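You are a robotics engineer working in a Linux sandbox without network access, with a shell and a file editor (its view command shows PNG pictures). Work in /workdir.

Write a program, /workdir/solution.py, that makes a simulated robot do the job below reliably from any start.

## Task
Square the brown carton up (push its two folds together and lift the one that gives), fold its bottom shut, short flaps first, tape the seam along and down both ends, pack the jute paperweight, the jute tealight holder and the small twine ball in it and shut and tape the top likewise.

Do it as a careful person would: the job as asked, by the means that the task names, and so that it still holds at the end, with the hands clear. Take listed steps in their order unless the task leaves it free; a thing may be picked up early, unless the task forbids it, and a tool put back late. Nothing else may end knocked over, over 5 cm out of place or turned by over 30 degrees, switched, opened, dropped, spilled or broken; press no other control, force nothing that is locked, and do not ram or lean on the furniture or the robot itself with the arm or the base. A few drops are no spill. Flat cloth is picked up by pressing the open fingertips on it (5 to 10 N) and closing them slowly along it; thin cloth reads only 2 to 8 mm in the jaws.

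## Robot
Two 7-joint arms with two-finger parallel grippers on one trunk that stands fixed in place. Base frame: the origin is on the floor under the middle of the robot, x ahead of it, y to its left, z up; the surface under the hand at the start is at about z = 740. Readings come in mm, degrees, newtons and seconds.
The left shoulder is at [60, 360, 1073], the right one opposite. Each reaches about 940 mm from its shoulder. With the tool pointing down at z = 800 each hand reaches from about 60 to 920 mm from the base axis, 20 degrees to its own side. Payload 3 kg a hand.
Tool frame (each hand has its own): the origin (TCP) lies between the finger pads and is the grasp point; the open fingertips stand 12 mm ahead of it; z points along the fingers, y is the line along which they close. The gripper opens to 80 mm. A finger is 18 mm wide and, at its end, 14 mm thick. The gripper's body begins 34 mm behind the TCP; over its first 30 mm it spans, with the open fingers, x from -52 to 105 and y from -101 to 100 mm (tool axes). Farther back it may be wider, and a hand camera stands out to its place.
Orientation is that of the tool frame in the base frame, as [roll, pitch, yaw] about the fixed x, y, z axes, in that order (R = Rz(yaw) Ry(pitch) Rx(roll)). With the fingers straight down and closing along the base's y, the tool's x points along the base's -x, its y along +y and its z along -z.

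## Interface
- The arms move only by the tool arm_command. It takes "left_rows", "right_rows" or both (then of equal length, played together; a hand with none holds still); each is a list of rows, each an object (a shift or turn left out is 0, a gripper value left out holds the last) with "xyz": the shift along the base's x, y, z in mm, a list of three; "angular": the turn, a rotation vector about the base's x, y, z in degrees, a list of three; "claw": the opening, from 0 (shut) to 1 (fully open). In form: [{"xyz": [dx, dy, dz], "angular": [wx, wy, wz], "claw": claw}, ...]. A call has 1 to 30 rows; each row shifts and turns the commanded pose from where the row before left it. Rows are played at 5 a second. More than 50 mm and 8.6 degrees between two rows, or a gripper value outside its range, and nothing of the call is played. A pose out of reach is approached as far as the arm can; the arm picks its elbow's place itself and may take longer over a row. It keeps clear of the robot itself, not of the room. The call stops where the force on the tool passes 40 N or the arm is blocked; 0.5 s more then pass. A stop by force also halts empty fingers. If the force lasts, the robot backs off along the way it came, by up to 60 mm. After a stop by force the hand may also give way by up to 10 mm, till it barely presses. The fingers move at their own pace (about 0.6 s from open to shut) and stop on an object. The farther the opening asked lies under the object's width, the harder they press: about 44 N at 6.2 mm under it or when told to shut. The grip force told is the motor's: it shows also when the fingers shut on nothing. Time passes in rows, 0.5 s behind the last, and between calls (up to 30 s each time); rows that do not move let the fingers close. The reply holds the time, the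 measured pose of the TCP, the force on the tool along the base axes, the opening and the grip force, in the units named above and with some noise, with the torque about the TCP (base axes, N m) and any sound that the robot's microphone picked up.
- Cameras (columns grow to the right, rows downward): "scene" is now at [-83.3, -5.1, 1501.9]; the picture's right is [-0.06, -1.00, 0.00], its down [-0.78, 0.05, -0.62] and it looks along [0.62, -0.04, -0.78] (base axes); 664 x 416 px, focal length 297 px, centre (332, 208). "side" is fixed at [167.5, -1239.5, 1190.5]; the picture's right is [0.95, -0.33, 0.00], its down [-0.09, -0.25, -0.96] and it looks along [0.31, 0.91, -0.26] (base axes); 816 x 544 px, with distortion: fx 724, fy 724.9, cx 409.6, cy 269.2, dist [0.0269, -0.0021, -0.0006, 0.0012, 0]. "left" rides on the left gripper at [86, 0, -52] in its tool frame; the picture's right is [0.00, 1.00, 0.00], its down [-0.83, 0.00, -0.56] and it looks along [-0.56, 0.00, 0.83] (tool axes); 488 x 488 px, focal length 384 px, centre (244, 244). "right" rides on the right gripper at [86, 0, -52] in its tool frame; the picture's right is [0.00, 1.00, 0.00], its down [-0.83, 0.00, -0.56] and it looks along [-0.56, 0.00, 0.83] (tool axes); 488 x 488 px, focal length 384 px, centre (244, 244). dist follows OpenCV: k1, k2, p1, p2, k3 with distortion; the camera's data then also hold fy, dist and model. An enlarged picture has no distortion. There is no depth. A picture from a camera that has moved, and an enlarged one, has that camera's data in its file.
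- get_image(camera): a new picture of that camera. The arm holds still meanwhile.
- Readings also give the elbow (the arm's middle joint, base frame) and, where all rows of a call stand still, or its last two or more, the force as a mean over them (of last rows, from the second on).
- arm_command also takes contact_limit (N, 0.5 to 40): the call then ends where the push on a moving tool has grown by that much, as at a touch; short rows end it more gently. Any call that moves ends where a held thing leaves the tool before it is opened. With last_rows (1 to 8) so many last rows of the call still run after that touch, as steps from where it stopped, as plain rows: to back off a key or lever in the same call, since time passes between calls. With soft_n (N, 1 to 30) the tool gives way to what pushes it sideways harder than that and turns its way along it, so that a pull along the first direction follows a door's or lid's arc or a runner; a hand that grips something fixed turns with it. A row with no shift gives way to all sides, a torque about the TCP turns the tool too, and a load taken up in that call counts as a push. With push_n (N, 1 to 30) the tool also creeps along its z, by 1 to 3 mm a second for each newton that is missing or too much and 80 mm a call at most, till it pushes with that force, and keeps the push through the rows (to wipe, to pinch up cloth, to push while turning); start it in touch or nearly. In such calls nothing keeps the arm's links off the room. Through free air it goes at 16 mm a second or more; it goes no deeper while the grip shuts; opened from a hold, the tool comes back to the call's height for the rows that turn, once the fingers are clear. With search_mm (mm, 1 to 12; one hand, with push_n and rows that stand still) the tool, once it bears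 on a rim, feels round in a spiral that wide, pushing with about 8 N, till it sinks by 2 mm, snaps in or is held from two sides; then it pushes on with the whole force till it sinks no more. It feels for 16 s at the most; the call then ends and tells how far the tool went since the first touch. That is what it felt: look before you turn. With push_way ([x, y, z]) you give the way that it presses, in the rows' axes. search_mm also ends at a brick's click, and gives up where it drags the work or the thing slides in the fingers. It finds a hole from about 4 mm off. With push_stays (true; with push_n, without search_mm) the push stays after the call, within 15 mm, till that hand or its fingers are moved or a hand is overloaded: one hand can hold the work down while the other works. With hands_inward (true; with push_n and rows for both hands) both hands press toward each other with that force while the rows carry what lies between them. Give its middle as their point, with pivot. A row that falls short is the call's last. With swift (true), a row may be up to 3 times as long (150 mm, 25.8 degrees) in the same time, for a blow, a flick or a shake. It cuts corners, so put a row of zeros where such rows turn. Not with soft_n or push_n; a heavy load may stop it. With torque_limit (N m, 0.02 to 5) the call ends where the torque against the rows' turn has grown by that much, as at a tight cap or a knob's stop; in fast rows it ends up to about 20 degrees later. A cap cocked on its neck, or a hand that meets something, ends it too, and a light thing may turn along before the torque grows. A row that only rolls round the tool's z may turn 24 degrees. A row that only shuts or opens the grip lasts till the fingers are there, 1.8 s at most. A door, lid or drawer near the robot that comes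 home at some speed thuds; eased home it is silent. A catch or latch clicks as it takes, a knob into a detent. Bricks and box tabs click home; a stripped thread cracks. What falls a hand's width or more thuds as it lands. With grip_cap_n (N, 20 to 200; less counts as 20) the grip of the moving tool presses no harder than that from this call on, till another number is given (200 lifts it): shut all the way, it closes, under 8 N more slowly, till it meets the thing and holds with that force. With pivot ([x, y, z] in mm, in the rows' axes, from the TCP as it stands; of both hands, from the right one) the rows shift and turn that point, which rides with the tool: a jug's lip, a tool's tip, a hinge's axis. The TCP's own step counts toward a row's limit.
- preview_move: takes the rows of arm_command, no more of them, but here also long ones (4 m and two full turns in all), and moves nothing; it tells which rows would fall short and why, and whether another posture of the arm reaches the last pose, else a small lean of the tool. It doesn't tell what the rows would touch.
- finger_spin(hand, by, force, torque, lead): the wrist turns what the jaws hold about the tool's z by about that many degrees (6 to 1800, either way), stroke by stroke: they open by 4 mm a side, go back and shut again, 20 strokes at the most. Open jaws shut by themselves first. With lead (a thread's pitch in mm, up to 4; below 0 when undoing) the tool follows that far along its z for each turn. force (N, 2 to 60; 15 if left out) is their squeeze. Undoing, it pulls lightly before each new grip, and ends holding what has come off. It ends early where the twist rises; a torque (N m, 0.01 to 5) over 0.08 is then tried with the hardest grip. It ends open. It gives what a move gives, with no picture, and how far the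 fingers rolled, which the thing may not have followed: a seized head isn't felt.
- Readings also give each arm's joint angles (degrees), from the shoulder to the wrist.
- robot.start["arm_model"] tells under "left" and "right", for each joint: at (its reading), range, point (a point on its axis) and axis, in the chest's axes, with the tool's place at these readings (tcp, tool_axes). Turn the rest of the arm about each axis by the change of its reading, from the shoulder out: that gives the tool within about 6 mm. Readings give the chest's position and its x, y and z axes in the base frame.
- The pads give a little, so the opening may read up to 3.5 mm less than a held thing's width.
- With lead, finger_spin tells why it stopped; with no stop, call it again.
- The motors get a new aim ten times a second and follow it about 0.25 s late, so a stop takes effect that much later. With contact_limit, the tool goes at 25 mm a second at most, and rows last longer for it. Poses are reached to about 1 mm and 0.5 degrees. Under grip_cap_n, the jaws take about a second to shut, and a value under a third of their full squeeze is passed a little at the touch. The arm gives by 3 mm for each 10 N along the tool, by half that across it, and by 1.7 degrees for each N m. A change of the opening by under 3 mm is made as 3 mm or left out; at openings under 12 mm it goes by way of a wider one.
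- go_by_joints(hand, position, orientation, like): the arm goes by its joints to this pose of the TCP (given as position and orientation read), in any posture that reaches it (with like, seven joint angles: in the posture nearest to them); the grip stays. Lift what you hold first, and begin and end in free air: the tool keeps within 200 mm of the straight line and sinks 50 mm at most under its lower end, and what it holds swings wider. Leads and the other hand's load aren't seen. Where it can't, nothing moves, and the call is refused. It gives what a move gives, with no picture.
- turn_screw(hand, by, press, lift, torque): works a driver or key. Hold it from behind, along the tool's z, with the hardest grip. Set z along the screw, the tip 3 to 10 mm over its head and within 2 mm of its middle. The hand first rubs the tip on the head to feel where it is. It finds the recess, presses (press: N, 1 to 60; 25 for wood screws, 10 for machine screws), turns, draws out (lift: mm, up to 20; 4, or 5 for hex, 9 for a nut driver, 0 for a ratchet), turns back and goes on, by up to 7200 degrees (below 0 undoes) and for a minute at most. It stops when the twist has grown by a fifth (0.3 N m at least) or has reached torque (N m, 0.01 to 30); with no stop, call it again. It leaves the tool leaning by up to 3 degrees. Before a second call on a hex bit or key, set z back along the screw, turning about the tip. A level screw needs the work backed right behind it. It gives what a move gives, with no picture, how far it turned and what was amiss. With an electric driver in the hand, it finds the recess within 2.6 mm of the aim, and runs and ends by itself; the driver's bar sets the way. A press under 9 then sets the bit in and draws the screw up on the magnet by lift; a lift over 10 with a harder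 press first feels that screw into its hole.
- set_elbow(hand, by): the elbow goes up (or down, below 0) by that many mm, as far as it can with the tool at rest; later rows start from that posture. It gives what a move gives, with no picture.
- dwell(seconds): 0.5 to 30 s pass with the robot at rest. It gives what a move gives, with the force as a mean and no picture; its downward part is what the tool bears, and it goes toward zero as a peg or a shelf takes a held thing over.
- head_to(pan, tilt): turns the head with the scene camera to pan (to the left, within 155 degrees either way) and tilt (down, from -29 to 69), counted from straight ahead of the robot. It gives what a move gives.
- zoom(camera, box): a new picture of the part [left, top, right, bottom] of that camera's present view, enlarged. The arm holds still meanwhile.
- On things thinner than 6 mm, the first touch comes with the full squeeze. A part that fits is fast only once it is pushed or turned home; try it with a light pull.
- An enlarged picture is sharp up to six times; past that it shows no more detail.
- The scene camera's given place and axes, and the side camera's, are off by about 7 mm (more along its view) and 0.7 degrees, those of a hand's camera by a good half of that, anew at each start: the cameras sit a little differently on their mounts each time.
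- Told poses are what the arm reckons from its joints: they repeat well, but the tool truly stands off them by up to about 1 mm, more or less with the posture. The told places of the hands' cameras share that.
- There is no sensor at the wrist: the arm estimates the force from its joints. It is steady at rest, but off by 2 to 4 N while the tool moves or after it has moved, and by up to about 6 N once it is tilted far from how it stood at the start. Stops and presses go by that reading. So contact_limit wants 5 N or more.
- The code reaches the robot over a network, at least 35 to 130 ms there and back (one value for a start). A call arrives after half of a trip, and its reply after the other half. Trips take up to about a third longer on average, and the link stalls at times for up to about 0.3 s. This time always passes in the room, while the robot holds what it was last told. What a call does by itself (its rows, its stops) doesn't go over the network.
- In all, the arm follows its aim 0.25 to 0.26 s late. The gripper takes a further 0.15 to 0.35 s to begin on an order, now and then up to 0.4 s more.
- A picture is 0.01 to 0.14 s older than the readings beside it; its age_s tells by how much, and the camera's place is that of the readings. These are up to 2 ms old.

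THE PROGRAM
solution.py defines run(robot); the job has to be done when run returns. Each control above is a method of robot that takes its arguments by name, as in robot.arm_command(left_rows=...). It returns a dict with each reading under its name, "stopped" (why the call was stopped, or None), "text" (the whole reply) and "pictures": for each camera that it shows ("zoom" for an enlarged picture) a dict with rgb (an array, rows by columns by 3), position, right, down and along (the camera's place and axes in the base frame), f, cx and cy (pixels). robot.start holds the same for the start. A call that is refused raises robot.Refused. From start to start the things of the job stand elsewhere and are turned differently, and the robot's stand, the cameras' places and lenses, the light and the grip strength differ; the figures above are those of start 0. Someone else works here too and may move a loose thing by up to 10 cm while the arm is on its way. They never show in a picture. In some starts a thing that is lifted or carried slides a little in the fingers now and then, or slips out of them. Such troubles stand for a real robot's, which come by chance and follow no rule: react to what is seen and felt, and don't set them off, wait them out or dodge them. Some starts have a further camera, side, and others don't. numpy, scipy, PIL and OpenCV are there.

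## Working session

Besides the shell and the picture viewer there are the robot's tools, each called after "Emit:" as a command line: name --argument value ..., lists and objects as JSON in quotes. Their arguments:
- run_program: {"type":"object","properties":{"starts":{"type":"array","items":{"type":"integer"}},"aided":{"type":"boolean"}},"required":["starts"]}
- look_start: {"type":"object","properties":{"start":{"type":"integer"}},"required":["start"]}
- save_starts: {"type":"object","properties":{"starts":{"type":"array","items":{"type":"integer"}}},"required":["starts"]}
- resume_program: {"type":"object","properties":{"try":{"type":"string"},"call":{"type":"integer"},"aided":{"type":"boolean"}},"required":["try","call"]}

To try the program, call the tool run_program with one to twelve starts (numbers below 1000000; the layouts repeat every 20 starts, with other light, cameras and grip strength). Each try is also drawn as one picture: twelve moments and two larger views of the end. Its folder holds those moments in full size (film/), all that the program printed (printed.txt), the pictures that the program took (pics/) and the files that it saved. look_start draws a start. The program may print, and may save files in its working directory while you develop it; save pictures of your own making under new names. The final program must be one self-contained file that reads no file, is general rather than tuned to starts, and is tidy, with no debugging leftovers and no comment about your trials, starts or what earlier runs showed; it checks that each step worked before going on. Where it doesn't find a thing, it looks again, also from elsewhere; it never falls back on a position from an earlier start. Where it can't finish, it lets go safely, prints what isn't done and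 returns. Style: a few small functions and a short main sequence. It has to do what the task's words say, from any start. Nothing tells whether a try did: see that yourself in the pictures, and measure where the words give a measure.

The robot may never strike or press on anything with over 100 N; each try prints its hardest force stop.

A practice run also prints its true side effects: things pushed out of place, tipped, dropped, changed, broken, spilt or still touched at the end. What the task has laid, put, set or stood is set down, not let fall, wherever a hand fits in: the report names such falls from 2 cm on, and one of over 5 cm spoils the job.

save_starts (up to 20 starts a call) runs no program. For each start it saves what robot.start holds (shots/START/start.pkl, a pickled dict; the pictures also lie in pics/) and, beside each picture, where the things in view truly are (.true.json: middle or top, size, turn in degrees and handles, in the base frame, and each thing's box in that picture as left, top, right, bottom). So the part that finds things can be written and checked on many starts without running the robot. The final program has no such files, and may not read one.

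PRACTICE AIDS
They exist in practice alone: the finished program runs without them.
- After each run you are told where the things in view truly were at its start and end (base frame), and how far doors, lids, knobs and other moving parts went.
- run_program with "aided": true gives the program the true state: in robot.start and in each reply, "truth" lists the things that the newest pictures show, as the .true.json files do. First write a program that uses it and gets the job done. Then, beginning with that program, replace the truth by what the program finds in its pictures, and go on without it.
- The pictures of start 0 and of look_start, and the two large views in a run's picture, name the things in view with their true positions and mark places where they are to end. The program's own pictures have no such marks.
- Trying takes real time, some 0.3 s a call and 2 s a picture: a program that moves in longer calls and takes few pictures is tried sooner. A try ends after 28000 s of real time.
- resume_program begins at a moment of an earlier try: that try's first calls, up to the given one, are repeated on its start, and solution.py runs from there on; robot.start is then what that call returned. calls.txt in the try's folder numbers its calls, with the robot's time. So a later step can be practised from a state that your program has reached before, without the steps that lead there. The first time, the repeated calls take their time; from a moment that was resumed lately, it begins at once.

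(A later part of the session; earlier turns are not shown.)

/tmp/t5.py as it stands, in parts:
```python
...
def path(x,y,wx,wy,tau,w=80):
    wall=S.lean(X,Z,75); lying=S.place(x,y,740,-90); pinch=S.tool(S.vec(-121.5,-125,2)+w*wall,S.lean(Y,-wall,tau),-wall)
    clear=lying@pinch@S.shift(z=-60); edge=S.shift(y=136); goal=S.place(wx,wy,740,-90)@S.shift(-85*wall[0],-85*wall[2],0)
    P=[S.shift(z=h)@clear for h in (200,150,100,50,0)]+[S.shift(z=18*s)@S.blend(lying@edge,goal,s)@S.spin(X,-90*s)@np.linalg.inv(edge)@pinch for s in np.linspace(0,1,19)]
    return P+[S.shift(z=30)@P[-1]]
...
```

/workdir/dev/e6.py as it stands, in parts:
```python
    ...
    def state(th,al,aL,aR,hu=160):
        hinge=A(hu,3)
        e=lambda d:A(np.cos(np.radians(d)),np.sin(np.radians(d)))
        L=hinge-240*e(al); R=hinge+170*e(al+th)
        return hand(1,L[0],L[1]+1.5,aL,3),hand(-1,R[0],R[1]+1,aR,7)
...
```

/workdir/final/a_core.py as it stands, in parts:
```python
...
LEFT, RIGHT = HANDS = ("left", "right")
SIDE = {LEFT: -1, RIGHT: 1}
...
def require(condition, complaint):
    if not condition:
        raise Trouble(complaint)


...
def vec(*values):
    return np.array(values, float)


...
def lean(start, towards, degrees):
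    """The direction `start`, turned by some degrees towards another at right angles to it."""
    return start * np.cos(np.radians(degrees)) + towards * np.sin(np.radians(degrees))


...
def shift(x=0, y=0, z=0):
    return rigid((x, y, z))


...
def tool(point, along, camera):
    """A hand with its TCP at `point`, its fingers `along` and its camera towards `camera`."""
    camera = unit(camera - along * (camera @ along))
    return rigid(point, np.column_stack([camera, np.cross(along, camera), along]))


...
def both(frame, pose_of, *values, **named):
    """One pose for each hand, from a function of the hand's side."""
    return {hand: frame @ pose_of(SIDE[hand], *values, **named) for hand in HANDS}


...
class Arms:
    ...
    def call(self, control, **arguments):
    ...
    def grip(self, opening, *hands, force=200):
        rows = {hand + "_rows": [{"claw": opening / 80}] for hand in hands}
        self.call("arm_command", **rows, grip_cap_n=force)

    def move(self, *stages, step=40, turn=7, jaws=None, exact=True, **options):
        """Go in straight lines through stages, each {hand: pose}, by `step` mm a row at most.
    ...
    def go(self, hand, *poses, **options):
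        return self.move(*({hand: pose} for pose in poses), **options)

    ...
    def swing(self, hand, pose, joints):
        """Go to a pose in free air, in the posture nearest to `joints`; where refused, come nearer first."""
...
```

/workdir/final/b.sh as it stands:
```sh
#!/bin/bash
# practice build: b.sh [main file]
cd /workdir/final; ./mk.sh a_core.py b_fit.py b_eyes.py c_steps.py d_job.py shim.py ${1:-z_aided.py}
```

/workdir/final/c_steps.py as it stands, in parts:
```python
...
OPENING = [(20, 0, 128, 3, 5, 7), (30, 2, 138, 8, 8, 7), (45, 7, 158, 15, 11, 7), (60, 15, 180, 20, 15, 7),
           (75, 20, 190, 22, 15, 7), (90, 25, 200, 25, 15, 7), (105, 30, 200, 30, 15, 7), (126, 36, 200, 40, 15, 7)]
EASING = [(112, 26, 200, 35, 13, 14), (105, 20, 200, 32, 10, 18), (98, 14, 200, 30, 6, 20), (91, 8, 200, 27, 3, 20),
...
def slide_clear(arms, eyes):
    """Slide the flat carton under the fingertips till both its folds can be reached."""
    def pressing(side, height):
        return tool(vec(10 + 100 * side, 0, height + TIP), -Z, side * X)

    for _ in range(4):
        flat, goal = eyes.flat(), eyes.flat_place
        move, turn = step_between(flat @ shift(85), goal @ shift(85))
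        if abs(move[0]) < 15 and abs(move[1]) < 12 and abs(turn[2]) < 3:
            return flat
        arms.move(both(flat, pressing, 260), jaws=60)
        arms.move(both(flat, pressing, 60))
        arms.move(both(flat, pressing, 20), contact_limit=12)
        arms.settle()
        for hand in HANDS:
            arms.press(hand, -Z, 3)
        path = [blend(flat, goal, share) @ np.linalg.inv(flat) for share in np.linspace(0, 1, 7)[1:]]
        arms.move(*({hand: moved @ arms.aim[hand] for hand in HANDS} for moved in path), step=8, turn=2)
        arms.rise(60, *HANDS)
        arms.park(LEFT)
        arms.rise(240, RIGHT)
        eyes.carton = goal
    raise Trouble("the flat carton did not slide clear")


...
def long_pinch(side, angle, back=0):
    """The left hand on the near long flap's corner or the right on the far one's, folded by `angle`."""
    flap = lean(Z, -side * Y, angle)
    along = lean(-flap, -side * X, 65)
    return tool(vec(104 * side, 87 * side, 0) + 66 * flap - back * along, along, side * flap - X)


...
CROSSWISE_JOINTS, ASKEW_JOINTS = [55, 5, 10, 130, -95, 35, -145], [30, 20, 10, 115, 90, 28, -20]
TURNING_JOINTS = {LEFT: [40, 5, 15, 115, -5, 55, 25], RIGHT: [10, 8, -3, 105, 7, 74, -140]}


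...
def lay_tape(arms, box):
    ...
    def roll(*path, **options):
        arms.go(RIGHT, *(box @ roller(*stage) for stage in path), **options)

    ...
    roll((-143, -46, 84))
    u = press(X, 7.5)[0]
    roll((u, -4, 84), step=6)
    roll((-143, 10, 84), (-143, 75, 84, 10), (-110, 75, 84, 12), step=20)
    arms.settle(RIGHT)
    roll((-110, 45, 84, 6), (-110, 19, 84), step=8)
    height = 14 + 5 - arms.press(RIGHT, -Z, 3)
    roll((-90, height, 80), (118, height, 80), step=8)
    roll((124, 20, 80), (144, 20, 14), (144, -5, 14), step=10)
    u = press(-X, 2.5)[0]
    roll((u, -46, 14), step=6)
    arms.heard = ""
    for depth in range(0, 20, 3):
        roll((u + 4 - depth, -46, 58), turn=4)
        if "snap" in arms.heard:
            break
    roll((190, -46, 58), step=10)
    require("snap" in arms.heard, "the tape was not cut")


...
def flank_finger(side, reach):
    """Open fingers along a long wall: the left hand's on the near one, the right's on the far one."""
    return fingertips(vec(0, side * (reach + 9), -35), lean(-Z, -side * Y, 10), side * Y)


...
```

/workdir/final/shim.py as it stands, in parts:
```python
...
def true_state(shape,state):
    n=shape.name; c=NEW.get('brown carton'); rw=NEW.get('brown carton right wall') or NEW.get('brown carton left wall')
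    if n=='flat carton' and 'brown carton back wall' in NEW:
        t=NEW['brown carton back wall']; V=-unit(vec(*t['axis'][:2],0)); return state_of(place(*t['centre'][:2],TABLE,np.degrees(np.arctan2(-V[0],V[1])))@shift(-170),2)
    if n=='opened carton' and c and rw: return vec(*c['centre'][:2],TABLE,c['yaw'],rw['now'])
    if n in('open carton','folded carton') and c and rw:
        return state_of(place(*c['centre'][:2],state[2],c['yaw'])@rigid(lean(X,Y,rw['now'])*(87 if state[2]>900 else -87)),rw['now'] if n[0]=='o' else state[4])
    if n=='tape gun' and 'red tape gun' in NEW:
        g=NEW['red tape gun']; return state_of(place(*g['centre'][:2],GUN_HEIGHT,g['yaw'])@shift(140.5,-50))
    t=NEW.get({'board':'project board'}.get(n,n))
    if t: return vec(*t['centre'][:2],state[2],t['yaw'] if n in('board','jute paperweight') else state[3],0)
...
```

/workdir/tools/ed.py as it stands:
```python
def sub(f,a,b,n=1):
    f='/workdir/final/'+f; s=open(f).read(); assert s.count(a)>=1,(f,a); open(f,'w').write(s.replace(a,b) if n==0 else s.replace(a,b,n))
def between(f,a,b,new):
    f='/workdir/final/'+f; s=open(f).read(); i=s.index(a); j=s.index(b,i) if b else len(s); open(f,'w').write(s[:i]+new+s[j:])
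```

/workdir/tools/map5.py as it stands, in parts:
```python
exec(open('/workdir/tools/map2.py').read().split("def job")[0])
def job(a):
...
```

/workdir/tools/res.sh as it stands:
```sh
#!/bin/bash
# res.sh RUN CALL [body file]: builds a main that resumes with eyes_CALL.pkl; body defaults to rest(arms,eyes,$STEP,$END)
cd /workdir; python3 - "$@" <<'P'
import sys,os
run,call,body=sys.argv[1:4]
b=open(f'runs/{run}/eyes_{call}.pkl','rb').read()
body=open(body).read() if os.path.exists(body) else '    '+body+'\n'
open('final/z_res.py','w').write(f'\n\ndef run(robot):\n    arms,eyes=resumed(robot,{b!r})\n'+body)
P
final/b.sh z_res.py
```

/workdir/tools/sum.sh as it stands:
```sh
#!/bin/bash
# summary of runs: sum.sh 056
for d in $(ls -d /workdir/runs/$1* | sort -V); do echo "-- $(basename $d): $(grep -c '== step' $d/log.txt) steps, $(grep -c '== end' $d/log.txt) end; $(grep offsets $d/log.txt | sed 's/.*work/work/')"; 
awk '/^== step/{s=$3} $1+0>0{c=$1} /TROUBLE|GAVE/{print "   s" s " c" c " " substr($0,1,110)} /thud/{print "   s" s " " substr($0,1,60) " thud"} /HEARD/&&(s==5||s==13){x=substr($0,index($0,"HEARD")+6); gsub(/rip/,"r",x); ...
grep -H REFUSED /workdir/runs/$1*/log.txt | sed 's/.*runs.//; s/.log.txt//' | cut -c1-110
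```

```bash
cd /workdir && awk '/== step 7/{p=1} /== step 12/{q++} p&&!q' runs/064_start6/log.txt | grep -v "look:\|view:\|dwe" | sed 's/ arm / /; s/ t90//' | cut -c1-150 | awk '!/pack:.*press/' | head -70
```

```text
== step 7 at call 306
   fit open carton 0.72 [ 384. -272.  843.  -90.   90.] err [-0.4 -8.4 -0.7  0.9  2.2]
   fit jute paperweight 0.70 [416. 121. 752.  -8.   0.] err [-2.7 -0.5  3.1 -0.2  0. ]
313 pack:888 L[416 120 906] F[0 2 0] w79.6 | rw=88 C[471 -268 792] y-91
314 pack:889 L[416 120 776] F[0 2 1] w79.6 | rw=88 C[471 -268 792] y-91
315 pack:890 L[416 120 776] F[1 2 0] w52.8 | rw=88 C[471 -268 792] y-91 STOP stopped in row 1 (left hand): the force on the tool passed its limit at 4
316 pack:892 L[403 -272 1006] F[-1 2 0] w53.8 | rw=88 C[471 -268 792] y-91
318 pack:895 L[404 -251 786] F[-1 2 0] w53.8 | rw=88 C[471 -268 792] y-91
319 pack:896 L[404 -251 785] F[-1 3 0] w53.8 | rw=88 C[471 -268 792] y-91
320 pack:896 L[404 -251 784] F[-1 3 0] w53.8 | rw=88 C[471 -268 792] y-91
   pressed 1.6 g 0.2 T [-20  -1   3]
321 pack:897 L[404 -251 784] F[-1 3 0] w61.8 | rw=88 C[471 -268 792] y-91
322 pack:898 L[404 -272 1009] F[0 1 0] w61.8 | rw=88 C[471 -268 792] y-91
== step 8 at call 322
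323 push_aside:905 L[405 -271 819] F[0 2 1] w0.0 | rw=88 C[471 -268 792] y-91
324 push_aside:906 L[404 -269 777] F[0 1 0] w0.0 | rw=88 C[471 -272 792] y-91
325 push_aside:908 L[404 -270 777] F[0 2 -1] w80.0 | rw=88 C[471 -272 792] y-91
326 push_aside:909 L[404 -270 777] F[0 2 0] w60.0 | rw=88 C[471 -272 792] y-91
327 push_aside:910 L[404 -272 1009] F[0 1 0] w60.0 | rw=88 C[471 -272 792] y-91
== step 9 at call 327
   fit open carton 0.70 [ 384. -276.  843.  -90.   90.] err [ 0.  -8.4 -0.1  0.6  2.2]
   fit jute tealight holder 0.88 [403.  22. 754.  -8.   0.] err [-2.   0.5  5.   0.   0. ]
   fit jute tealight holder 0.89 [402.  21. 754.  -8.   0.] err [-2.7 -0.5  5.   0.   0. ]
337 pack:888 L[403 21 907] F[0 1 0] w80.0 | rw=88 C[471 -272 792] y-91
338 pack:889 L[402 21 777] F[1 2 0] w80.0 | rw=88 C[471 -272 792] y-91
339 pack:890 L[402 20 777] F[0 2 0] w55.0 | rw=88 C[471 -272 792] y-91
340 pack:892 L[405 -277 1008] F[0 1 0] w55.0 | rw=88 C[471 -272 792] y-91
342 pack:895 L[405 -296 784] F[0 1 0] w55.0 | rw=88 tea[408 -296 776] C[472 -279 792] y-92
343 pack:896 L[405 -296 782] F[0 1 -1] w55.0 | rw=88 tea[408 -297 774] C[472 -279 792] y-92
344 pack:896 L[405 -297 779] F[0 1 -1] w55.0 | rw=88 tea[408 -297 772] C[472 -279 792] y-92
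345 pack:896 L[405 -297 777] F[0 1 -1] w55.0 | rw=88 tea[408 -297 770] C[472 -279 792] y-92
346 pack:896 L[405 -297 775] F[0 1 -1] w55.0 | rw=88 tea[408 -297 767] C[472 -279 792] y-92
347 pack:896 L[405 -297 775] F[-1 2 2] w55.0 | rw=88 tea[408 -297 767] C[472 -280 792] y-92
   pressed 11.6 g 23.7 T [-17   2  15]
348 pack:897 L[405 -297 773] F[0 1 0] w62.0 | rw=88 tea[408 -296 766] C[473 -280 792] y-92
349 pack:898 L[405 -276 1008] F[0 1 -2] w62.0 | rw=88 tea[408 -296 766] C[473 -280 792] y-92
== step 10 at call 349
350 push_aside:905 L[405 -277 817] F[0 2 0] w0.0 | rw=88 tea[408 -296 766] C[473 -280 792] y-92
351 push_aside:906 L[406 -279 778] F[0 4 4] w0.0 | rw=88 tea[410 -321 766] C[474 -297 792] y-91
352 push_aside:908 L[406 -279 781] F[-1 2 5] w79.3 | rw=88 tea[410 -361 767] C[474 -298 792] y-91
353 push_aside:909 L[406 -278 778] F[-1 1 -1] w60.2 | rw=88 tea[410 -360 767] C[474 -297 792] y-91
354 push_aside:910 L[405 -276 1008] F[0 2 0] w60.2 | rw=88 tea[410 -359 767] C[473 -294 792] y-91
== step 11 at call 354
   fit open carton 0.66 [ 386. -298.  845.  -91.   90.] err [-0.  -8.4  1.4  0.5  2.2]
   fit small twine ball 0.52 [434. 222. 744.  -8.   0.] err [ 0.8  2.2 -5.   0.   0. ]
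   fit small twine ball 0.54 [434. 219. 744.  -8.   0.] err [ 0.5 -1.  -5.   0.   0. ]
364 pack:888 L[434 219 907] F[0 2 1] w80.0 | rw=88 tea[410 -359 767] C[473 -294 792] y-91
365 pack:889 L[433 219 777] F[0 1 0] w80.0 | rw=88 tea[410 -359 767] C[473 -294 792] y-91
366 pack:890 L[433 219 777] F[0 0 0] w47.2 | rw=88 tea[410 -359 767] C[473 -294 792] y-91
367 pack:892 L[408 -296 1008] F[2 1 -1] w46.1 | rw=88 tea[410 -359 767] C[473 -294 792] y-91
369 pack:895 L[409 -300 798] F[-2 6 21] w45.8 | rw=88 tea[412 -362 767] twi[409 -300 788] C[476 -298 792] y-91
   pressed 0.0 g 20.5 T [-95  -6   2]
370 pack:897 L[409 -300 798] F[0 1 1] w62.0 | rw=88 tea[412 -370 767] twi[409 -304 765] C[476 -299 792] y-91
371 pack:898 L[408 -297 1008] F[0 1 0] w62.0 | rw=88 tea[412 -370 767] twi[409 -304 765] C[476 -299 792] y-91
```

```bash
cd /workdir && awk '$1>=475 && $1<=503' runs/064_start5/log.txt | grep -v "look:\|view:\|dwe\|let_go" | cut -c1-90; grep -E "^(476|477|479|481|483|484|498|499|500|501|502) " runs/064_start5/joints.txt; echo; awk '$1>=372 && $1<=385' runs/064_start6/log.txt | grep -v "look:\|view:\|dwe\|let_go" | sed 's/tea.*C/C/'| cut -c1-150;  grep -E "^(381|382|383|384) " runs/064_start6/joints.txt
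```

```text
475 turn_to:812 arm L[350 601 1080] F[4 -1 1] w79.9 | pap[602 -93 764] tea[607 -264 767] t
476 turn_to:814 go_ L[438 -188 1058] F[1 0 0] w79.9 | btf=52 Ftf=51 ltf=88 rtf=88 pap[602 
477 turn_to:814 arm L[439 -186 1059] F[1 -1 1] w79.9 | btf=52 Ftf=51 ltf=88 rtf=88 pap[602
478 REFUSED go_by_joints right [ 721. -185. 1058.] (it found no way there; nothing moved)
479 turn_to:814 arm R[536 -393 1069] F[-1 2 -1] w16.5 | btf=52 Ftf=51 ltf=88 rtf=88 pap[60
480 REFUSED go_by_joints right [ 721. -185. 1058.] (it found no way there; nothing moved)
481 turn_to:814 arm R[585 -339 1066] F[0 2 -1] w16.5 | btf=52 Ftf=51 ltf=88 rtf=88 pap[602
482 REFUSED go_by_joints right [ 721. -185. 1058.] (it found no way there; nothing moved)
483 turn_to:814 arm R[585 -339 1066] F[0 2 -1] w16.5 | btf=52 Ftf=51 ltf=88 rtf=88 pap[602
484 turn_to:814 arm R[585 -339 1066] F[0 2 -1] w16.5 | btf=52 Ftf=51 ltf=88 rtf=88 pap[602
500 turn_to:812 arm L[554 -136 1121] F[0 0 2] w79.9 | btf=52 Ftf=51 ltf=88 rtf=88 pap[602 
501 turn_to:812 go_ L[350 600 1079] F[1 0 0] w79.9 | pap[602 -93 764] tea[607 -264 767] tw
502 turn_to:812 arm L[350 601 1080] F[0 0 1] w79.9 | pap[602 -93 764] tea[607 -264 767] tw
503 turn_to:814 go_ L[440 -187 1058] F[2 0 0] w79.9 | btf=52 Ftf=51 ltf=88 rtf=88 pap[602 
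476 [58.2, 18.4, -0.8, 97.3, -10.0, 59.6, 62.4] [-14.2, -33.6, -23.0, 147.4, -13.9, 64.7, -27.7]
477 [57.6, 17.9, -0.7, 98.0, -9.0, 58.7, 61.8] [-14.2, -33.6, -23.0, 147.4, -13.9, 64.7, -27.7]
479 [57.7, 17.9, -0.7, 98.0, -9.0, 58.7, 61.8] [-15.8, -9.5, 13.1, 128.6, -3.5, 65.2, 88.6]
481 [57.6, 17.9, -0.7, 98.0, -9.0, 58.7, 61.8] [-13.7, 0.6, 17.5, 117.1, -4.7, 69.6, 119.1]
483 [57.6, 17.9, -0.7, 98.0, -9.0, 58.7, 61.8] [-13.7, 0.6, 17.5, 117.2, -4.7, 69.5, 119.0]
484 [57.6, 17.9, -0.7, 98.0, -9.0, 58.7, 61.8] [-13.7, 0.6, 17.5, 117.2, -4.7, 69.5, 119.0]
498 [35.1, 56.0, 20.2, 24.3, -1.4, 115.5, 48.4] [-14.3, -33.5, -23.0, 147.3, -13.8, 64.9, -27.4]
499 [35.1, 56.0, 20.2, 24.3, -1.4, 115.5, 48.4] [-14.3, -33.5, -23.0, 147.3, -13.8, 64.9, -27.4]
500 [35.1, 56.0, 20.2, 24.3, -1.4, 115.5, 48.4] [-14.3, -33.5, -23.0, 147.3, -13.8, 64.9, -27.4]
501 [-12.9, -33.9, -24.2, 147.4, -14.8, 65.0, -27.0] [-14.3, -33.5, -23.0, 147.3, -13.8, 64.9, -27.5]
502 [-12.9, -33.8, -24.3, 147.1, -14.8, 65.2, -27.1] [-14.3, -33.5, -23.0, 147.3, -13.8, 64.9, -27.5]

375 fold_short_flaps:671 arm L[415 -105 1001] F[1 1 1] w80.0 R[405 -500 1001] F[-1 -2 0] w80.0 | rw=88 C[476 -299 792] y-91 t90
376 fold_short_flaps:672 arm L[415 -110 913] F[0 1 0] w80.0 R[405 -495 913] F[1 -2 2] w80.0 | rw=88 C[476 -299 792] y-91 t90
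377 fold_short_flaps:673 arm L[413 -183 824] F[1 -1 3] w80.0 R[407 -423 825] F[2 1 6] w80.0 | btf=-3 ltf=124 rtf=124 rw=88 C[476 -302 792] y-91 t90
379 fold_short_flaps:675 arm L[413 -190 896] F[0 1 0] w80.0 R[406 -416 897] F[1 0 -1] w80.0 | ltf=75 rtf=75 rw=88 C[475 -302 792] y-92 t90
380 fold_short_flaps:676 arm L[414 -135 1021] F[0 2 0] w80.0 R[406 -470 1022] F[1 2 -2] w80.0 | ltf=75 rtf=75 rw=88 C[475 -302 792] y-92 t90
381 fold_long_flaps:693 arm L[306 -133 938] F[-1 4 1] w31.8 | ltf=75 rtf=75 rw=88 C[475 -302 792] y-92 t90
382 fold_long_flaps:694 arm R[367 -301 988] F[0 -2 -2] w80.0 | ltf=75 rtf=75 rw=88 C[475 -302 792] y-92 t90
383 fold_long_flaps:695 arm R[368 -302 853] F[0 0 2] w79.9 | ltf=92 rtf=92 rw=88 C[475 -302 792] y-92 t90
384 fold_half:688 arm L[303 -180 917] F[-1 4 1] w31.8 | ltf=92 rtf=92 rw=88 C[475 -302 792] y-92 t90
381 [-18.1, 59.9, 71.9, 150.4, -6.2, -32.2, -64.6] [-5.5, -30.2, -12.2, 155.7, -7.6, 54.2, -10.2]
382 [-18.0, 59.8, 71.9, 150.5, -6.3, -32.3, -64.5] [6.3, -15.9, 1.8, 146.6, 5.0, 78.8, 6.7]
383 [-18.0, 59.8, 71.9, 150.5, -6.3, -32.3, -64.5] [6.3, 2.4, 2.1, 151.6, 5.8, 55.5, 4.9]
384 [-7.9, 63.0, 67.6, 142.2, -5.6, -32.9, -65.0] [6.4, 2.3, 2.1, 151.7, 5.9, 55.5, 5.0]
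```

```bash
cd /workdir
cat > /tmp/e.py <<'E'
import sys; sys.path.insert(0,'/workdir/tools')
from ed import *
sub('a_core.py','''        self.call("arm_command", **rows, grip_cap_n=force)
''','''        require(any(not self.call("arm_command", **rows, grip_cap_n=force)["stopped"] for _ in range(2)),
                "the jaws were stopped")
''')
sub('c_steps.py','(126, 36, 200, 40, 15, 7)','(122, 35, 200, 39, 15, 7)')
sub('c_steps.py','along = lean(-flap, -side * X, 65)','along = lean(-flap, -side * X, 55)')
sub('c_steps.py','''roll((124, 20, 80), (144, 20, 14), (144, -5, 14), step=10)''','''roll((124, 20, 80), *((144, 20, slope) for slope in range(80, 13, -11)), (144, -5, 14), step=20)''')
sub('c_steps.py','''    for depth in range(0, 20, 3):
        roll((u + 4 - depth, -46, 58), turn=4)
''','''    roll((u + 3, -46, 25), (u + 5, -46, 36), (u + 6, -46, 47))
    for depth in range(0, 20, 3):
        roll((u + 5 - depth, -46, 58))
''')
sub('c_steps.py','''TURNING_JOINTS = {LEFT: [40, 5, 15, 115, -5, 55, 25], RIGHT: [10, 8, -3, 105, 7, 74, -140]}
''','')
sub('c_steps.py','''    for hand in HANDS:
        arms.swing(hand, shift(z=1080 - box[2, 3]) @ box @ flank_finger(SIDE[hand], 130), TURNING_JOINTS[hand])
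''','''    above = shift(z=1080 - box[2, 3]) @ box
    arms.go(RIGHT, above @ tool(vec(250, 130, 0), -Z, X))
    arms.move(both(above, flank_finger, 130))
''')
sub('shim.py','''*(87 if state[2]>900 else -87)),rw['now'] if n[0]=='o' else state[4])''','''*87)@shift(y=0 if state[2]>900 else -174),rw['now'] if n[0]=='o' else state[4])''')
E
python3 /tmp/e.py && tools/sum.sh 064 >/dev/null; grep "== step" runs/064_start6/log.txt | tr '\n' ' '; grep "== step 5" runs/064_start3/log.txt; tools/res.sh 064_start3 $(grep "== step 5" runs/064_start3/log.txt | awk '{print $NF}') 'rest(arms,eyes,5)'
```

```text
== step 0 at call 1 == step 1 at call 49 == step 2 at call 139 == step 3 at call 164 == step 4 at call 176 == step 5 at call 208 == step 6 at call 289 == step 7 at call 306 == step 8 at call 322 == step 9 at call 327 == step 10 at call 349 == step 11 at call 354 == step 12 at call 371 == step 5 at call 207
```

```bash
cd /workdir && final/b.sh
```

```text
(no output)
```

Emit:
run_program --starts '[3,8,9,10,11,12]' --aided true

```text
start 3: the program ran to its end; ended at 940 s after 503 calls; force stops 0; side effects: none; picture: runs/065_start3/film.png
truly, at the start (base frame, mm): brown carton middle [470.0, -240.0, 742.0], turned -90.0 degrees; jute paperweight middle [505.0, 95.0, 765.0], turned -153.0 degrees; brown carton inside top [425.0, -240.0, 828.0], turned -90.0 degrees; jute tealight holder middle [459.0, 184.0, 769.0], turned -153.0 degrees; small twine ball middle [551.0, 6.0, 770.0], turned -153.0 degrees; brown carton back wall middle [470.0, -410.0, 752.0], turned to 178.0 degrees (shut 90.0, open 0.0); brown carton back bottom flap middle [376.0, -410.0, 752.0], turned to 0.0 degrees (shut 90.0, open 0.0); brown carton right wall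 middle [470.0, -445.0, 745.0], turned to 2.0 degrees (shut 90.0, open 0.0); brown carton right bottom flap middle [380.0, -445.0, 745.0], turned to -0.0 degrees (shut 90.0, open 0.0); brown carton back top flap middle [564.0, -410.0, 752.0], turned to 0.0 degrees (shut 90.0, open 0.0); project board middle [505.0, 95.0, 744.0], turned -153.0 degrees; brown carton front bottom flap middle [376.0, -240.0, 742.0], turned to 0.0 degrees (shut 90.0, open 0.0); brown carton right top flap middle [560.0, -445.0, 745.0], turned to -0.0 degrees (shut 90.0, open 0.0); brown carton left wall middle [470.0, -205.0, 749.0], turned to 2.0 degrees (shut 90.0, open 0.0); brown carton left bottom flap middle [380.0, -205.0, 749.0], turned to 0.0 degrees (shut 90.0, open 0.0); brown carton front top flap middle [564.0, -240.0, 742.0], turned to 0.0 degrees (shut 90.0, open 0.0)
truly, at the end (base frame, mm): brown carton middle [477.0, -185.0, 792.0], turned -91.0 degrees; jute paperweight middle [413.0, -91.0, 764.0], turned 179.0 degrees; brown carton inside top [390.0, -184.0, 748.0], turned -91.0 degrees; jute tealight holder middle [411.0, -263.0, 767.0], turned 179.0 degrees; small twine ball middle [410.0, -184.0, 764.0], turned 179.0 degrees; red tape gun middle [502.0, -631.0, 769.0], turned -1.0 degrees; brown carton right wall middle [387.0, -305.0, 792.0], turned to 90.1 degrees (shut 90.0, open 0.0); brown carton right top flap middle [388.0, -262.0, 839.0], turned to 90.0 degrees (shut 90.0, open 0.0); lining kit tray middle [610.0, 608.0, 758.0], turned -90.0 degrees
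truly, parts that move: brown carton back wall turns from 90 (shut) to 0 (open) degrees: 178 at the start, 49.6 to 178 on the way, 89.9 at the end; brown carton back bottom flap turns from 90 (shut) to 0 (open) degrees: 0 at the start, 0 to 90.3 on the way, 90 at the end; brown carton right wall turns from 90 (shut) to 0 (open) degrees: 2 at the start, 2 to 130.4 on the way, 90.1 at the end; brown carton right bottom flap turns from 90 (shut) to 0 (open) degrees: -0 at the start, -0 to 128.3 on the way, 89.7 at the end; brown carton back top flap turns from 90 (shut) to 0 (open) degrees: 0 at the start, -0.7 to 90.3 on the way, 90.3 at the end; brown carton front bottom flap turns from 90 (shut) to 0 (open) degrees: 0 at the start, -0.1 to 90.3 on the way, 90 at the end; brown carton right top flap turns from 90 (shut) to 0 (open) degrees: -0 at the start, -2.2 to 124.8 on the way, 90 at the end; brown carton left wall turns from 90 (shut) to 0 (open) degrees: 2 at the start, 2 to 130.4 on the way, 90.1 at the end

start 8: the program ran to its end; ended at 782 s after 438 calls; force stops 0; side effects: none; picture: runs/065_start8/film.png
truly, at the start (base frame, mm): brown carton middle [660.0, -217.0, 742.0], turned -61.0 degrees; jute paperweight middle [751.0, 112.0, 765.0], turned 35.0 degrees; brown carton inside top [621.0, -238.0, 828.0], turned -61.0 degrees; jute tealight holder middle [809.0, 31.0, 769.0], turned 35.0 degrees; small twine ball middle [693.0, 194.0, 770.0], turned 35.0 degrees; brown carton left bottom flap middle [564.0, -229.0, 749.0], turned to 0.0 degrees (shut 90.0, open 0.0); brown carton front bottom flap middle [578.0, -262.0, 742.0], turned to 0.0 degrees (shut 90.0, open 0.0); brown carton left wall middle [643.0,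 -186.0, 749.0], turned to 2.0 degrees (shut 90.0, open 0.0); brown carton back bottom flap middle [660.0, -411.0, 752.0], turned to 0.0 degrees (shut 90.0, open 0.0); project board middle [751.0, 112.0, 744.0], turned 35.0 degrees; brown carton right bottom flap middle [680.0, -440.0, 745.0], turned to -0.0 degrees (shut 90.0, open 0.0); brown carton back wall middle [742.0, -366.0, 752.0], turned to 178.0 degrees (shut 90.0, open 0.0); brown carton left top flap middle [722.0, -143.0, 749.0], turned to 0.0 degrees (shut 90.0, open 0.0); brown carton front top flap middle [743.0, -171.0, 742.0], turned to 0.0 degrees (shut 90.0, open 0.0); brown carton right wall middle [759.0, -397.0, 745.0], turned to 2.0 degrees (shut 90.0, open 0.0); brown carton back top flap middle [824.0, -320.0, 752.0], turned to 0.0 degrees (shut 90.0, open 0.0)
truly, at the end (base frame, mm): brown carton middle [673.0, -150.0, 792.0], turned -91.0 degrees; jute paperweight middle [610.0, -65.0, 764.0], turned 0.0 degrees; brown carton inside top [586.0, -148.0, 748.0], turned -91.0 degrees; jute tealight holder middle [809.0, 31.0, 769.0], turned 35.0 degrees; small twine ball middle [693.0, 194.0, 770.0], turned 35.0 degrees; brown carton right top flap middle [584.0, -273.0, 882.0], turned to -1.5 degrees (shut 90.0, open 0.0)
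truly, parts that move: brown carton left bottom flap turns from 90 (shut) to 0 (open) degrees: 0 at the start, -4.1 to 121.4 on the way, 89.9 at the end; brown carton front bottom flap turns from 90 (shut) to 0 (open) degrees: 0 at the start, -1.7 to 90.3 on the way, 90.2 at the end; brown carton left wall turns from 90 (shut) to 0 (open) degrees: 2 at the start, 2 to 133.4 on the way, 88.7 at the end; brown carton back bottom flap turns from 90 (shut) to 0 (open) degrees: 0 at the start, -1.5 to 90.3 on the way, 90.1 at the end; brown carton right bottom flap turns from 90 (shut) to 0 (open) degrees: -0 at the start, -0.5 to 124.3 on the way, 89.9 at the end; brown carton back wall turns from 90 (shut) to 0 (open) degrees: 178 at the start, 46.6 to 178 on the way, 91.3 at the end; brown carton left top flap turns from 90 (shut) to 0 (open) degrees: 0 at the start, 0 to 1 on the way, 0.5 at the end; brown carton front top flap turns from 90 (shut) to 0 (open) degrees: 0 at the start, -0.5 to 1.1 on the way, 0.8 at the end
Trouble: the left hand fell short.
Trouble: the left hand fell short.
Trouble: the left hand fell short.
GAVE UP 9

start 9: the program ran to its end; ended at 946 s after 471 calls; force stops 1, the hardest at 40 N; side effects: none; picture: runs/065_start9/film.png
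truly, at the start (base frame, mm): brown carton middle [547.0, -174.0, 742.0], turned -72.0 degrees; jute paperweight middle [628.0, 199.0, 765.0], turned -84.0 degrees; brown carton inside top [504.0, -188.0, 828.0], turned -72.0 degrees; jute tealight holder middle [528.0, 188.0, 769.0], turned -84.0 degrees; small twine ball middle [727.0, 209.0, 770.0], turned -84.0 degrees; brown carton left bottom flap middle [450.0, -169.0, 749.0], turned to 0.0 degrees (shut 90.0, open 0.0); brown carton front bottom flap middle [458.0, -203.0, 742.0], turned to 0.0 degrees (shut 90.0, open 0.0); project board middle [628.0, 199.0, 744.0], turned -84.0 degrees; brown carton left wall middle [536.0, -141.0, 749.0], turned to 2.0 degrees (shut 90.0, open 0.0); brown carton back bottom flap middle [511.0, -365.0, 752.0], turned to 0.0 degrees (shut 90.0, open 0.0); brown carton back wall middle [600.0, -335.0, 752.0], turned to 178.0 degrees (shut 90.0, open 0.0); brown carton right bottom flap middle [525.0, -397.0, 745.0], turned to -0.0 degrees (shut 90.0, open 0.0); brown carton right wall middle [611.0, -369.0, 745.0], turned to 2.0 degrees (shut 90.0, open 0.0); brown carton left top flap middle [621.0, -113.0, 749.0], turned to 0.0 degrees (shut 90.0, open 0.0); brown carton front top flap middle [636.0, -145.0, 742.0], turned to 0.0 degrees (shut 90.0, open 0.0); brown carton back top flap middle [689.0, -306.0, 752.0], turned to 0.0 degrees (shut 90.0, open 0.0)
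truly, at the end (base frame, mm): brown carton middle [585.0, -237.0, 792.0], turned -89.0 degrees; jute paperweight middle [515.0, -146.0, 764.0], turned 2.0 degrees; brown carton inside top [499.0, -238.0, 748.0], turned -89.0 degrees; jute tealight holder middle [525.0, -318.0, 767.0], turned 0.0 degrees; small twine ball middle [519.0, -243.0, 764.0], turned 1.0 degrees; brown carton right top flap middle [500.0, -318.0, 839.0], turned to 90.0 degrees (shut 90.0, open 0.0); brown carton right wall middle [501.0, -361.0, 792.0], turned to 89.5 degrees (shut 90.0, open 0.0); brown carton back top flap middle [455.0, -241.0, 843.0], turned to 90.3 degrees (shut 90.0, open 0.0); red tape gun middle [631.0, -512.0, 769.0], turned 5.0 degrees
truly, parts that move: brown carton left bottom flap turns from 90 (shut) to 0 (open) degrees: 0 at the start, -4.5 to 124.2 on the way, 89.7 at the end; brown carton front bottom flap turns from 90 (shut) to 0 (open) degrees: 0 at the start, -2 to 90.3 on the way, 90 at the end; brown carton left wall turns from 90 (shut) to 0 (open) degrees: 2 at the start, 2 to 125 on the way, 89.5 at the end; brown carton back bottom flap turns from 90 (shut) to 0 (open) degrees: 0 at the start, -1 to 90.3 on the way, 90 at the end; brown carton back wall turns from 90 (shut) to 0 (open) degrees: 178 at the start, 55 to 178 on the way, 90.5 at the end; brown carton right bottom flap turns from 90 (shut) to 0 (open) degrees: -0 at the start, -0 to 123 on the way, 89.7 at the end; brown carton right wall turns from 90 (shut) to 0 (open) degrees: 2 at the start, 2 to 125 on the way, 89.5 at the end; brown carton left top flap turns from 90 (shut) to 0 (open) degrees: 0 at the start, -1.4 to 122.1 on the way, 90 at the end

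start 10: the program ran to its end; ended at 1152 s after 576 calls; force stops 0; side effects: none; picture: runs/065_start10/film.png
truly, at the start (base frame, mm): brown carton middle [678.0, -224.0, 742.0], turned -71.0 degrees; jute paperweight middle [644.0, 161.0, 765.0], turned -171.0 degrees; brown carton inside top [636.0, -238.0, 828.0], turned -71.0 degrees; jute tealight holder middle [628.0, 260.0, 769.0], turned -171.0 degrees; small twine ball middle [660.0, 63.0, 770.0], turned -171.0 degrees; brown carton back bottom flap middle [643.0, -415.0, 752.0], turned to 0.0 degrees (shut 90.0, open 0.0); brown carton right bottom flap middle [658.0, -447.0, 745.0], turned to -0.0 degrees (shut 90.0, open 0.0); brown carton front bottom flap middle [589.0, -254.0, 742.0], turned to 0.0 degrees (shut 90.0, open 0.0); project board middle [644.0, 161.0, 744.0], turned -171.0 degrees; brown carton left bottom flap middle [582.0, -219.0, 749.0], turned to 0.0 degrees (shut 90.0, open 0.0); brown carton back wall middle [732.0, -385.0, 752.0], turned to 178.0 degrees (shut 90.0, open 0.0); brown carton left wall middle [667.0, -191.0, 749.0], turned to 2.0 degrees (shut 90.0, open 0.0); red tape gun middle [702.0, -570.0, 769.0], turned -10.0 degrees; brown carton back top flap middle [821.0, -355.0, 752.0], turned to 0.0 degrees (shut 90.0, open 0.0); brown carton right top flap middle [828.0, -390.0, 745.0], turned to -0.0 degrees (shut 90.0, open 0.0); brown carton front top flap middle [767.0, -194.0, 742.0], turned to 0.0 degrees (shut 90.0, open 0.0)
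truly, at the end (base frame, mm): brown carton middle [630.0, -147.0, 792.0], turned -90.0 degrees; jute paperweight middle [568.0, -54.0, 764.0], turned -180.0 degrees; brown carton inside top [544.0, -147.0, 748.0], turned -90.0 degrees; jute tealight holder middle [567.0, -225.0, 767.0], turned 177.0 degrees; small twine ball middle [565.0, -149.0, 764.0], turned 180.0 degrees
truly, parts that move: brown carton back bottom flap turns from 90 (shut) to 0 (open) degrees: 0 at the start, -1.3 to 90.3 on the way, 90 at the end; brown carton right bottom flap turns from 90 (shut) to 0 (open) degrees: -0 at the start, -0 to 123.3 on the way, 89.7 at the end; brown carton front bottom flap turns from 90 (shut) to 0 (open) degrees: 0 at the start, -0.9 to 90.3 on the way, 90 at the end; brown carton left bottom flap turns from 90 (shut) to 0 (open) degrees: 0 at the start, -4.1 to 121.9 on the way, 89.7 at the end; brown carton back wall turns from 90 (shut) to 0 (open) degrees: 178 at the start, 48 to 178 on the way, 90.4 at the end; brown carton left wall turns from 90 (shut) to 0 (open) degrees: 2 at the start, 2 to 132 on the way, 89.6 at the end; brown carton back top flap turns from 90 (shut) to 0 (open) degrees: 0 at the start, -1.8 to 90.3 on the way, 90.3 at the end; brown carton right top flap turns from 90 (shut) to 0 (open) degrees: -0 at the start, -1.6 to 125.1 on the way, 90 at the end

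start 11: the program ran to its end; ended at 956 s after 502 calls; force stops 1, the hardest at 40 N; side effects: none; picture: runs/065_start11/film.png
truly, at the start (base frame, mm): brown carton middle [467.0, -126.0, 742.0], turned -107.0 degrees; jute paperweight middle [470.0, 232.0, 765.0], turned -141.0 degrees; brown carton inside top [424.0, -113.0, 828.0], turned -107.0 degrees; jute tealight holder middle [408.0, 310.0, 769.0], turned -141.0 degrees; small twine ball middle [533.0, 154.0, 770.0], turned -141.0 degrees; project board middle [470.0, 232.0, 744.0], turned -141.0 degrees; brown carton back top flap middle [505.0, -317.0, 752.0], turned to 0.0 degrees (shut 90.0, open 0.0); brown carton back wall middle [415.0, -288.0, 752.0], turned to 178.0 degrees (shut 90.0, open 0.0); brown carton front top flap middle [556.0, -155.0, 742.0], turned to 0.0 degrees (shut 90.0, open 0.0); brown carton left top flap middle [563.0, -120.0, 749.0], turned to 0.0 degrees (shut 90.0, open 0.0); brown carton left wall middle [477.0, -93.0, 749.0], turned to 2.0 degrees (shut 90.0, open 0.0); brown carton back bottom flap middle [326.0, -260.0, 752.0], turned to 0.0 degrees (shut 90.0, open 0.0); brown carton front bottom flap middle [377.0, -98.0, 742.0], turned to 0.0 degrees (shut 90.0, open 0.0); brown carton left bottom flap middle [391.0, -66.0, 749.0], turned to 0.0 degrees (shut 90.0, open 0.0); brown carton right bottom flap middle [319.0, -295.0, 745.0], turned to -0.0 degrees (shut 90.0, open 0.0); carton leaflet middle [787.0, -114.0, 873.0], turned -100.0 degrees
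truly, at the end (base frame, mm): brown carton middle [473.0, -191.0, 792.0], turned -90.0 degrees; jute paperweight middle [409.0, -98.0, 764.0], turned 180.0 degrees; brown carton inside top [386.0, -191.0, 748.0], turned -90.0 degrees; jute tealight holder middle [409.0, -272.0, 767.0], turned 178.0 degrees; small twine ball middle [404.0, -191.0, 764.0], turned -180.0 degrees; red tape gun middle [498.0, -492.0, 769.0], turned -23.0 degrees; brown carton right top flap middle [386.0, -269.0, 839.0], turned to 90.0 degrees (shut 90.0, open 0.0)
truly, parts that move: brown carton back top flap turns from 90 (shut) to 0 (open) degrees: 0 at the start, -2.6 to 90.3 on the way, 90.3 at the end; brown carton back wall turns from 90 (shut) to 0 (open) degrees: 178 at the start, 50.5 to 178 on the way, 90.1 at the end; brown carton front top flap turns from 90 (shut) to 0 (open) degrees: 0 at the start, -0.1 to 90.3 on the way, 90.2 at the end; brown carton left top flap turns from 90 (shut) to 0 (open) degrees: 0 at the start, -1.1 to 123.6 on the way, 90 at the end; brown carton left wall turns from 90 (shut) to 0 (open) degrees: 2 at the start, 2 to 129.6 on the way, 89.9 at the end; brown carton back bottom flap turns from 90 (shut) to 0 (open) degrees: 0 at the start, 0 to 90.3 on the way, 90 at the end; brown carton front bottom flap turns from 90 (shut) to 0 (open) degrees: 0 at the start, -1.9 to 90.3 on the way, 90 at the end; brown carton left bottom flap turns from 90 (shut) to 0 (open) degrees: 0 at the start, -3.4 to 123.9 on the way, 89.7 at the end
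Trouble: the arm was stopped (stopped in row 3 (right hand): the force on the tool passed its limit at 40 N (the readings are from after the stop); the commanded pose is now the measured one).

start 12: the program ran to its end; ended at 482 s after 277 calls; force stops 0; side effects: none; picture: runs/065_start12/film.png
truly, at the start (base frame, mm): jute paperweight middle [551.0, 145.0, 765.0], turned -92.0 degrees; brown carton inside top [375.0, -140.0, 828.0], turned -90.0 degrees; jute tealight holder middle [451.0, 148.0, 769.0], turned -92.0 degrees; small twine ball middle [651.0, 142.0, 770.0], turned -92.0 degrees; project board middle [551.0, 145.0, 744.0], turned -92.0 degrees; brown carton back top flap middle [514.0, -310.0, 752.0], turned to 0.0 degrees (shut 90.0, open 0.0); brown carton back wall middle [420.0, -310.0, 752.0], turned to 178.0 degrees (shut 90.0, open 0.0); carton leaflet middle [715.0, -195.0, 873.0], turned -90.0 degrees; brown carton right top flap middle [510.0, -345.0, 745.0], turned to -0.0 degrees (shut 90.0, open 0.0); brown carton right wall middle [420.0, -345.0, 745.0], turned to 2.0 degrees (shut 90.0, open 0.0); brown carton front top flap middle [514.0, -140.0, 742.0], turned to 0.0 degrees (shut 90.0, open 0.0); brown carton left top flap middle [510.0, -105.0, 749.0], turned to 0.0 degrees (shut 90.0, open 0.0); brown carton left wall middle [420.0, -105.0, 749.0], turned to 2.0 degrees (shut 90.0, open 0.0); brown carton back bottom flap middle [326.0, -310.0, 752.0], turned to 0.0 degrees (shut 90.0, open 0.0); brown carton right bottom flap middle [330.0, -345.0, 745.0], turned to -0.0 degrees (shut 90.0, open 0.0); brown carton front bottom flap middle [326.0, -140.0, 742.0], turned to 0.0 degrees (shut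 90.0, open 0.0)
truly, at the end (base frame, mm): brown carton middle [290.0, -169.0, 876.0], turned -89.0 degrees; jute paperweight middle [551.0, 145.0, 765.0], turned -92.0 degrees; brown carton inside top [377.0, -167.0, 921.0], turned -89.0 degrees; jute tealight holder middle [451.0, 148.0, 769.0], turned -92.0 degrees; small twine ball middle [651.0, 142.0, 770.0], turned -92.0 degrees; red tape gun middle [448.0, -605.0, 769.0], turned 63.0 degrees; brown carton right wall middle [380.0, -289.0, 876.0], turned to 89.7 degrees (shut 90.0, open 0.0); brown carton right bottom flap middle [379.0, -246.0, 925.0], turned to 87.6 degrees (shut 90.0, open 0.0); lining kit tray middle [560.0, 708.0, 758.0], turned -90.0 degrees; brown carton right top flap middle [379.0, -289.0, 787.0], turned to -0.0 degrees (shut 90.0, open 0.0)
truly, parts that move: brown carton back top flap turns from 90 (shut) to 0 (open) degrees: 0 at the start, 0 to 1.5 on the way, 0.8 at the end; brown carton back wall turns from 90 (shut) to 0 (open) degrees: 178 at the start, 50.2 to 178 on the way, 90.3 at the end; brown carton right top flap turns from 90 (shut) to 0 (open) degrees: -0 at the start, -0 to -0 on the way, -0 at the end; brown carton right wall turns from 90 (shut) to 0 (open) degrees: 2 at the start, 2 to 129.8 on the way, 89.7 at the end; brown carton front top flap turns from 90 (shut) to 0 (open) degrees: 0 at the start, 0 to 1.8 on the way, 1.7 at the end; brown carton left top flap turns from 90 (shut) to 0 (open) degrees: 0 at the start, 0 to 0 on the way, 0 at the end; brown carton left wall turns from 90 (shut) to 0 (open) degrees: 2 at the start, 2 to 129.8 on the way, 89.7 at the end; brown carton back bottom flap turns from 90 (shut) to 0 (open) degrees: 0 at the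 start, 0 to 88.7 on the way, 51.7 at the end
Trouble: the arm was stopped (stopped in row 4 (right hand): the held thing left the tool; the commanded pose is now the measured one).
Trouble: the gun's handle was missed.
Trouble: the gun's handle was missed.
GAVE UP 5
```

```bash
cd /workdir; tools/sum.sh 065; ls -l --time-style=full-iso runs/065*/log.txt | awk '{print $7, $9}'
```

```text
-- 065_start3: 14 steps, 1 end; work [ 385. -170.] flat [ 415.  -321.5]
   g21.3 <7.4> r <21.4> r r <7.2> rrrr r <8.5> r S <8.1> r <21.1> r r <7.0> rrrrr r r <7.4> r r S
   [76 76 77 79 76 77 73 69 67][74 74 71 70 70 68 46 43 40][78 77 78 79 77 78 73 70 64][72 73 73 72 70 68 56 57 49]
-- 065_start8: 10 steps, 0 end; work [ 585.1 -150. ] flat [ 568.1 -290.2]
   s9 c386 TROUBLE the left hand fell short
   s9 c405 TROUBLE the left hand fell short
   s9 c426 TROUBLE the left hand fell short
   s9 c438 GAVE UP 9
   g33.7 <6.2> r <16.4> r r <6.5> rrrrrr r <12.2> r S
   [76 76 76 76 74 71 68 65 60][73 75 74 71 68 66 52 43 44]
-- 065_start9: 14 steps, 1 end; work [ 500.8 -217.9] flat [ 466.  -241.9]
   g40.4 <8.5> r <18.3> r r <9.2> rrrr r <7.7> r S <6.6> r <15.6> r r <8.3> rrrrrr r <10.5> r S
   [75 75 76 76 73 75 76 70 64][72 73 68 67 65 63 54 46 47][76 77 79 78 77 79 82 76 69][71 69 69 68 68 64 60 55 65]
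-- 065_start10: 14 steps, 1 end; work [ 543.3 -150. ] flat [ 520.8 -294.1]
   g22.2 <6.1> r <23.4> r r <4.7> rrrrr r <7.8> r S <6.7> r <19.8> r r <5.5> rrrrr r <7.9> rSr S
   [78 78 77 76 76 73 67 65 61][74 74 72 70 69 68 56 48 50][79 78 78 77 78 75 74 70 63][73 74 71 73 71 68 67 60 60]
-- 065_start11: 14 steps, 1 end; work [ 385. -170.] flat [ 410.  -186.3]
   s1 c64 TROUBLE the arm was stopped (stopped in row 3 (right hand): the force on the tool passed its limit at 40 N (th
   g27.0 <5.9> r <16.7> r r <7.9> rrrrr r r <10.9> r S <6.9> r <17.1> r r <8.5> rrrr r <11.9> r S
   [77 76 78 78 75 75 78 74 70][72 73 72 70 68 66 54 52 51][77 78 79 77 76 77 80 75 70][71 71 69 69 67 68 67 58 72]
-- 065_start12: 6 steps, 0 end; work [ 385. -170.] flat [ 390.  -216.5]
   s5 c211 TROUBLE the arm was stopped (stopped in row 4 (right hand): the held thing left the tool; the commanded pose i
   s5 c238 TROUBLE the gun's handle was missed
   s5 c265 TROUBLE the gun's handle was missed
   s5 c277 GAVE UP 5
   g1.2 <6.0>
065_start8:416 REFUSED go_by_joints left [ 350.  600. 1080.] (it found no way there; nothing moved)
13:33:58.923606625 runs/065_start10/log.txt
13:32:07.310823307 runs/065_start11/log.txt
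13:24:09.302773029 runs/065_start12/log.txt
13:31:44.288628840 runs/065_start3/log.txt
13:28:12.812677905 runs/065_start8/log.txt
13:32:07.607434760 runs/065_start9/log.txt
```

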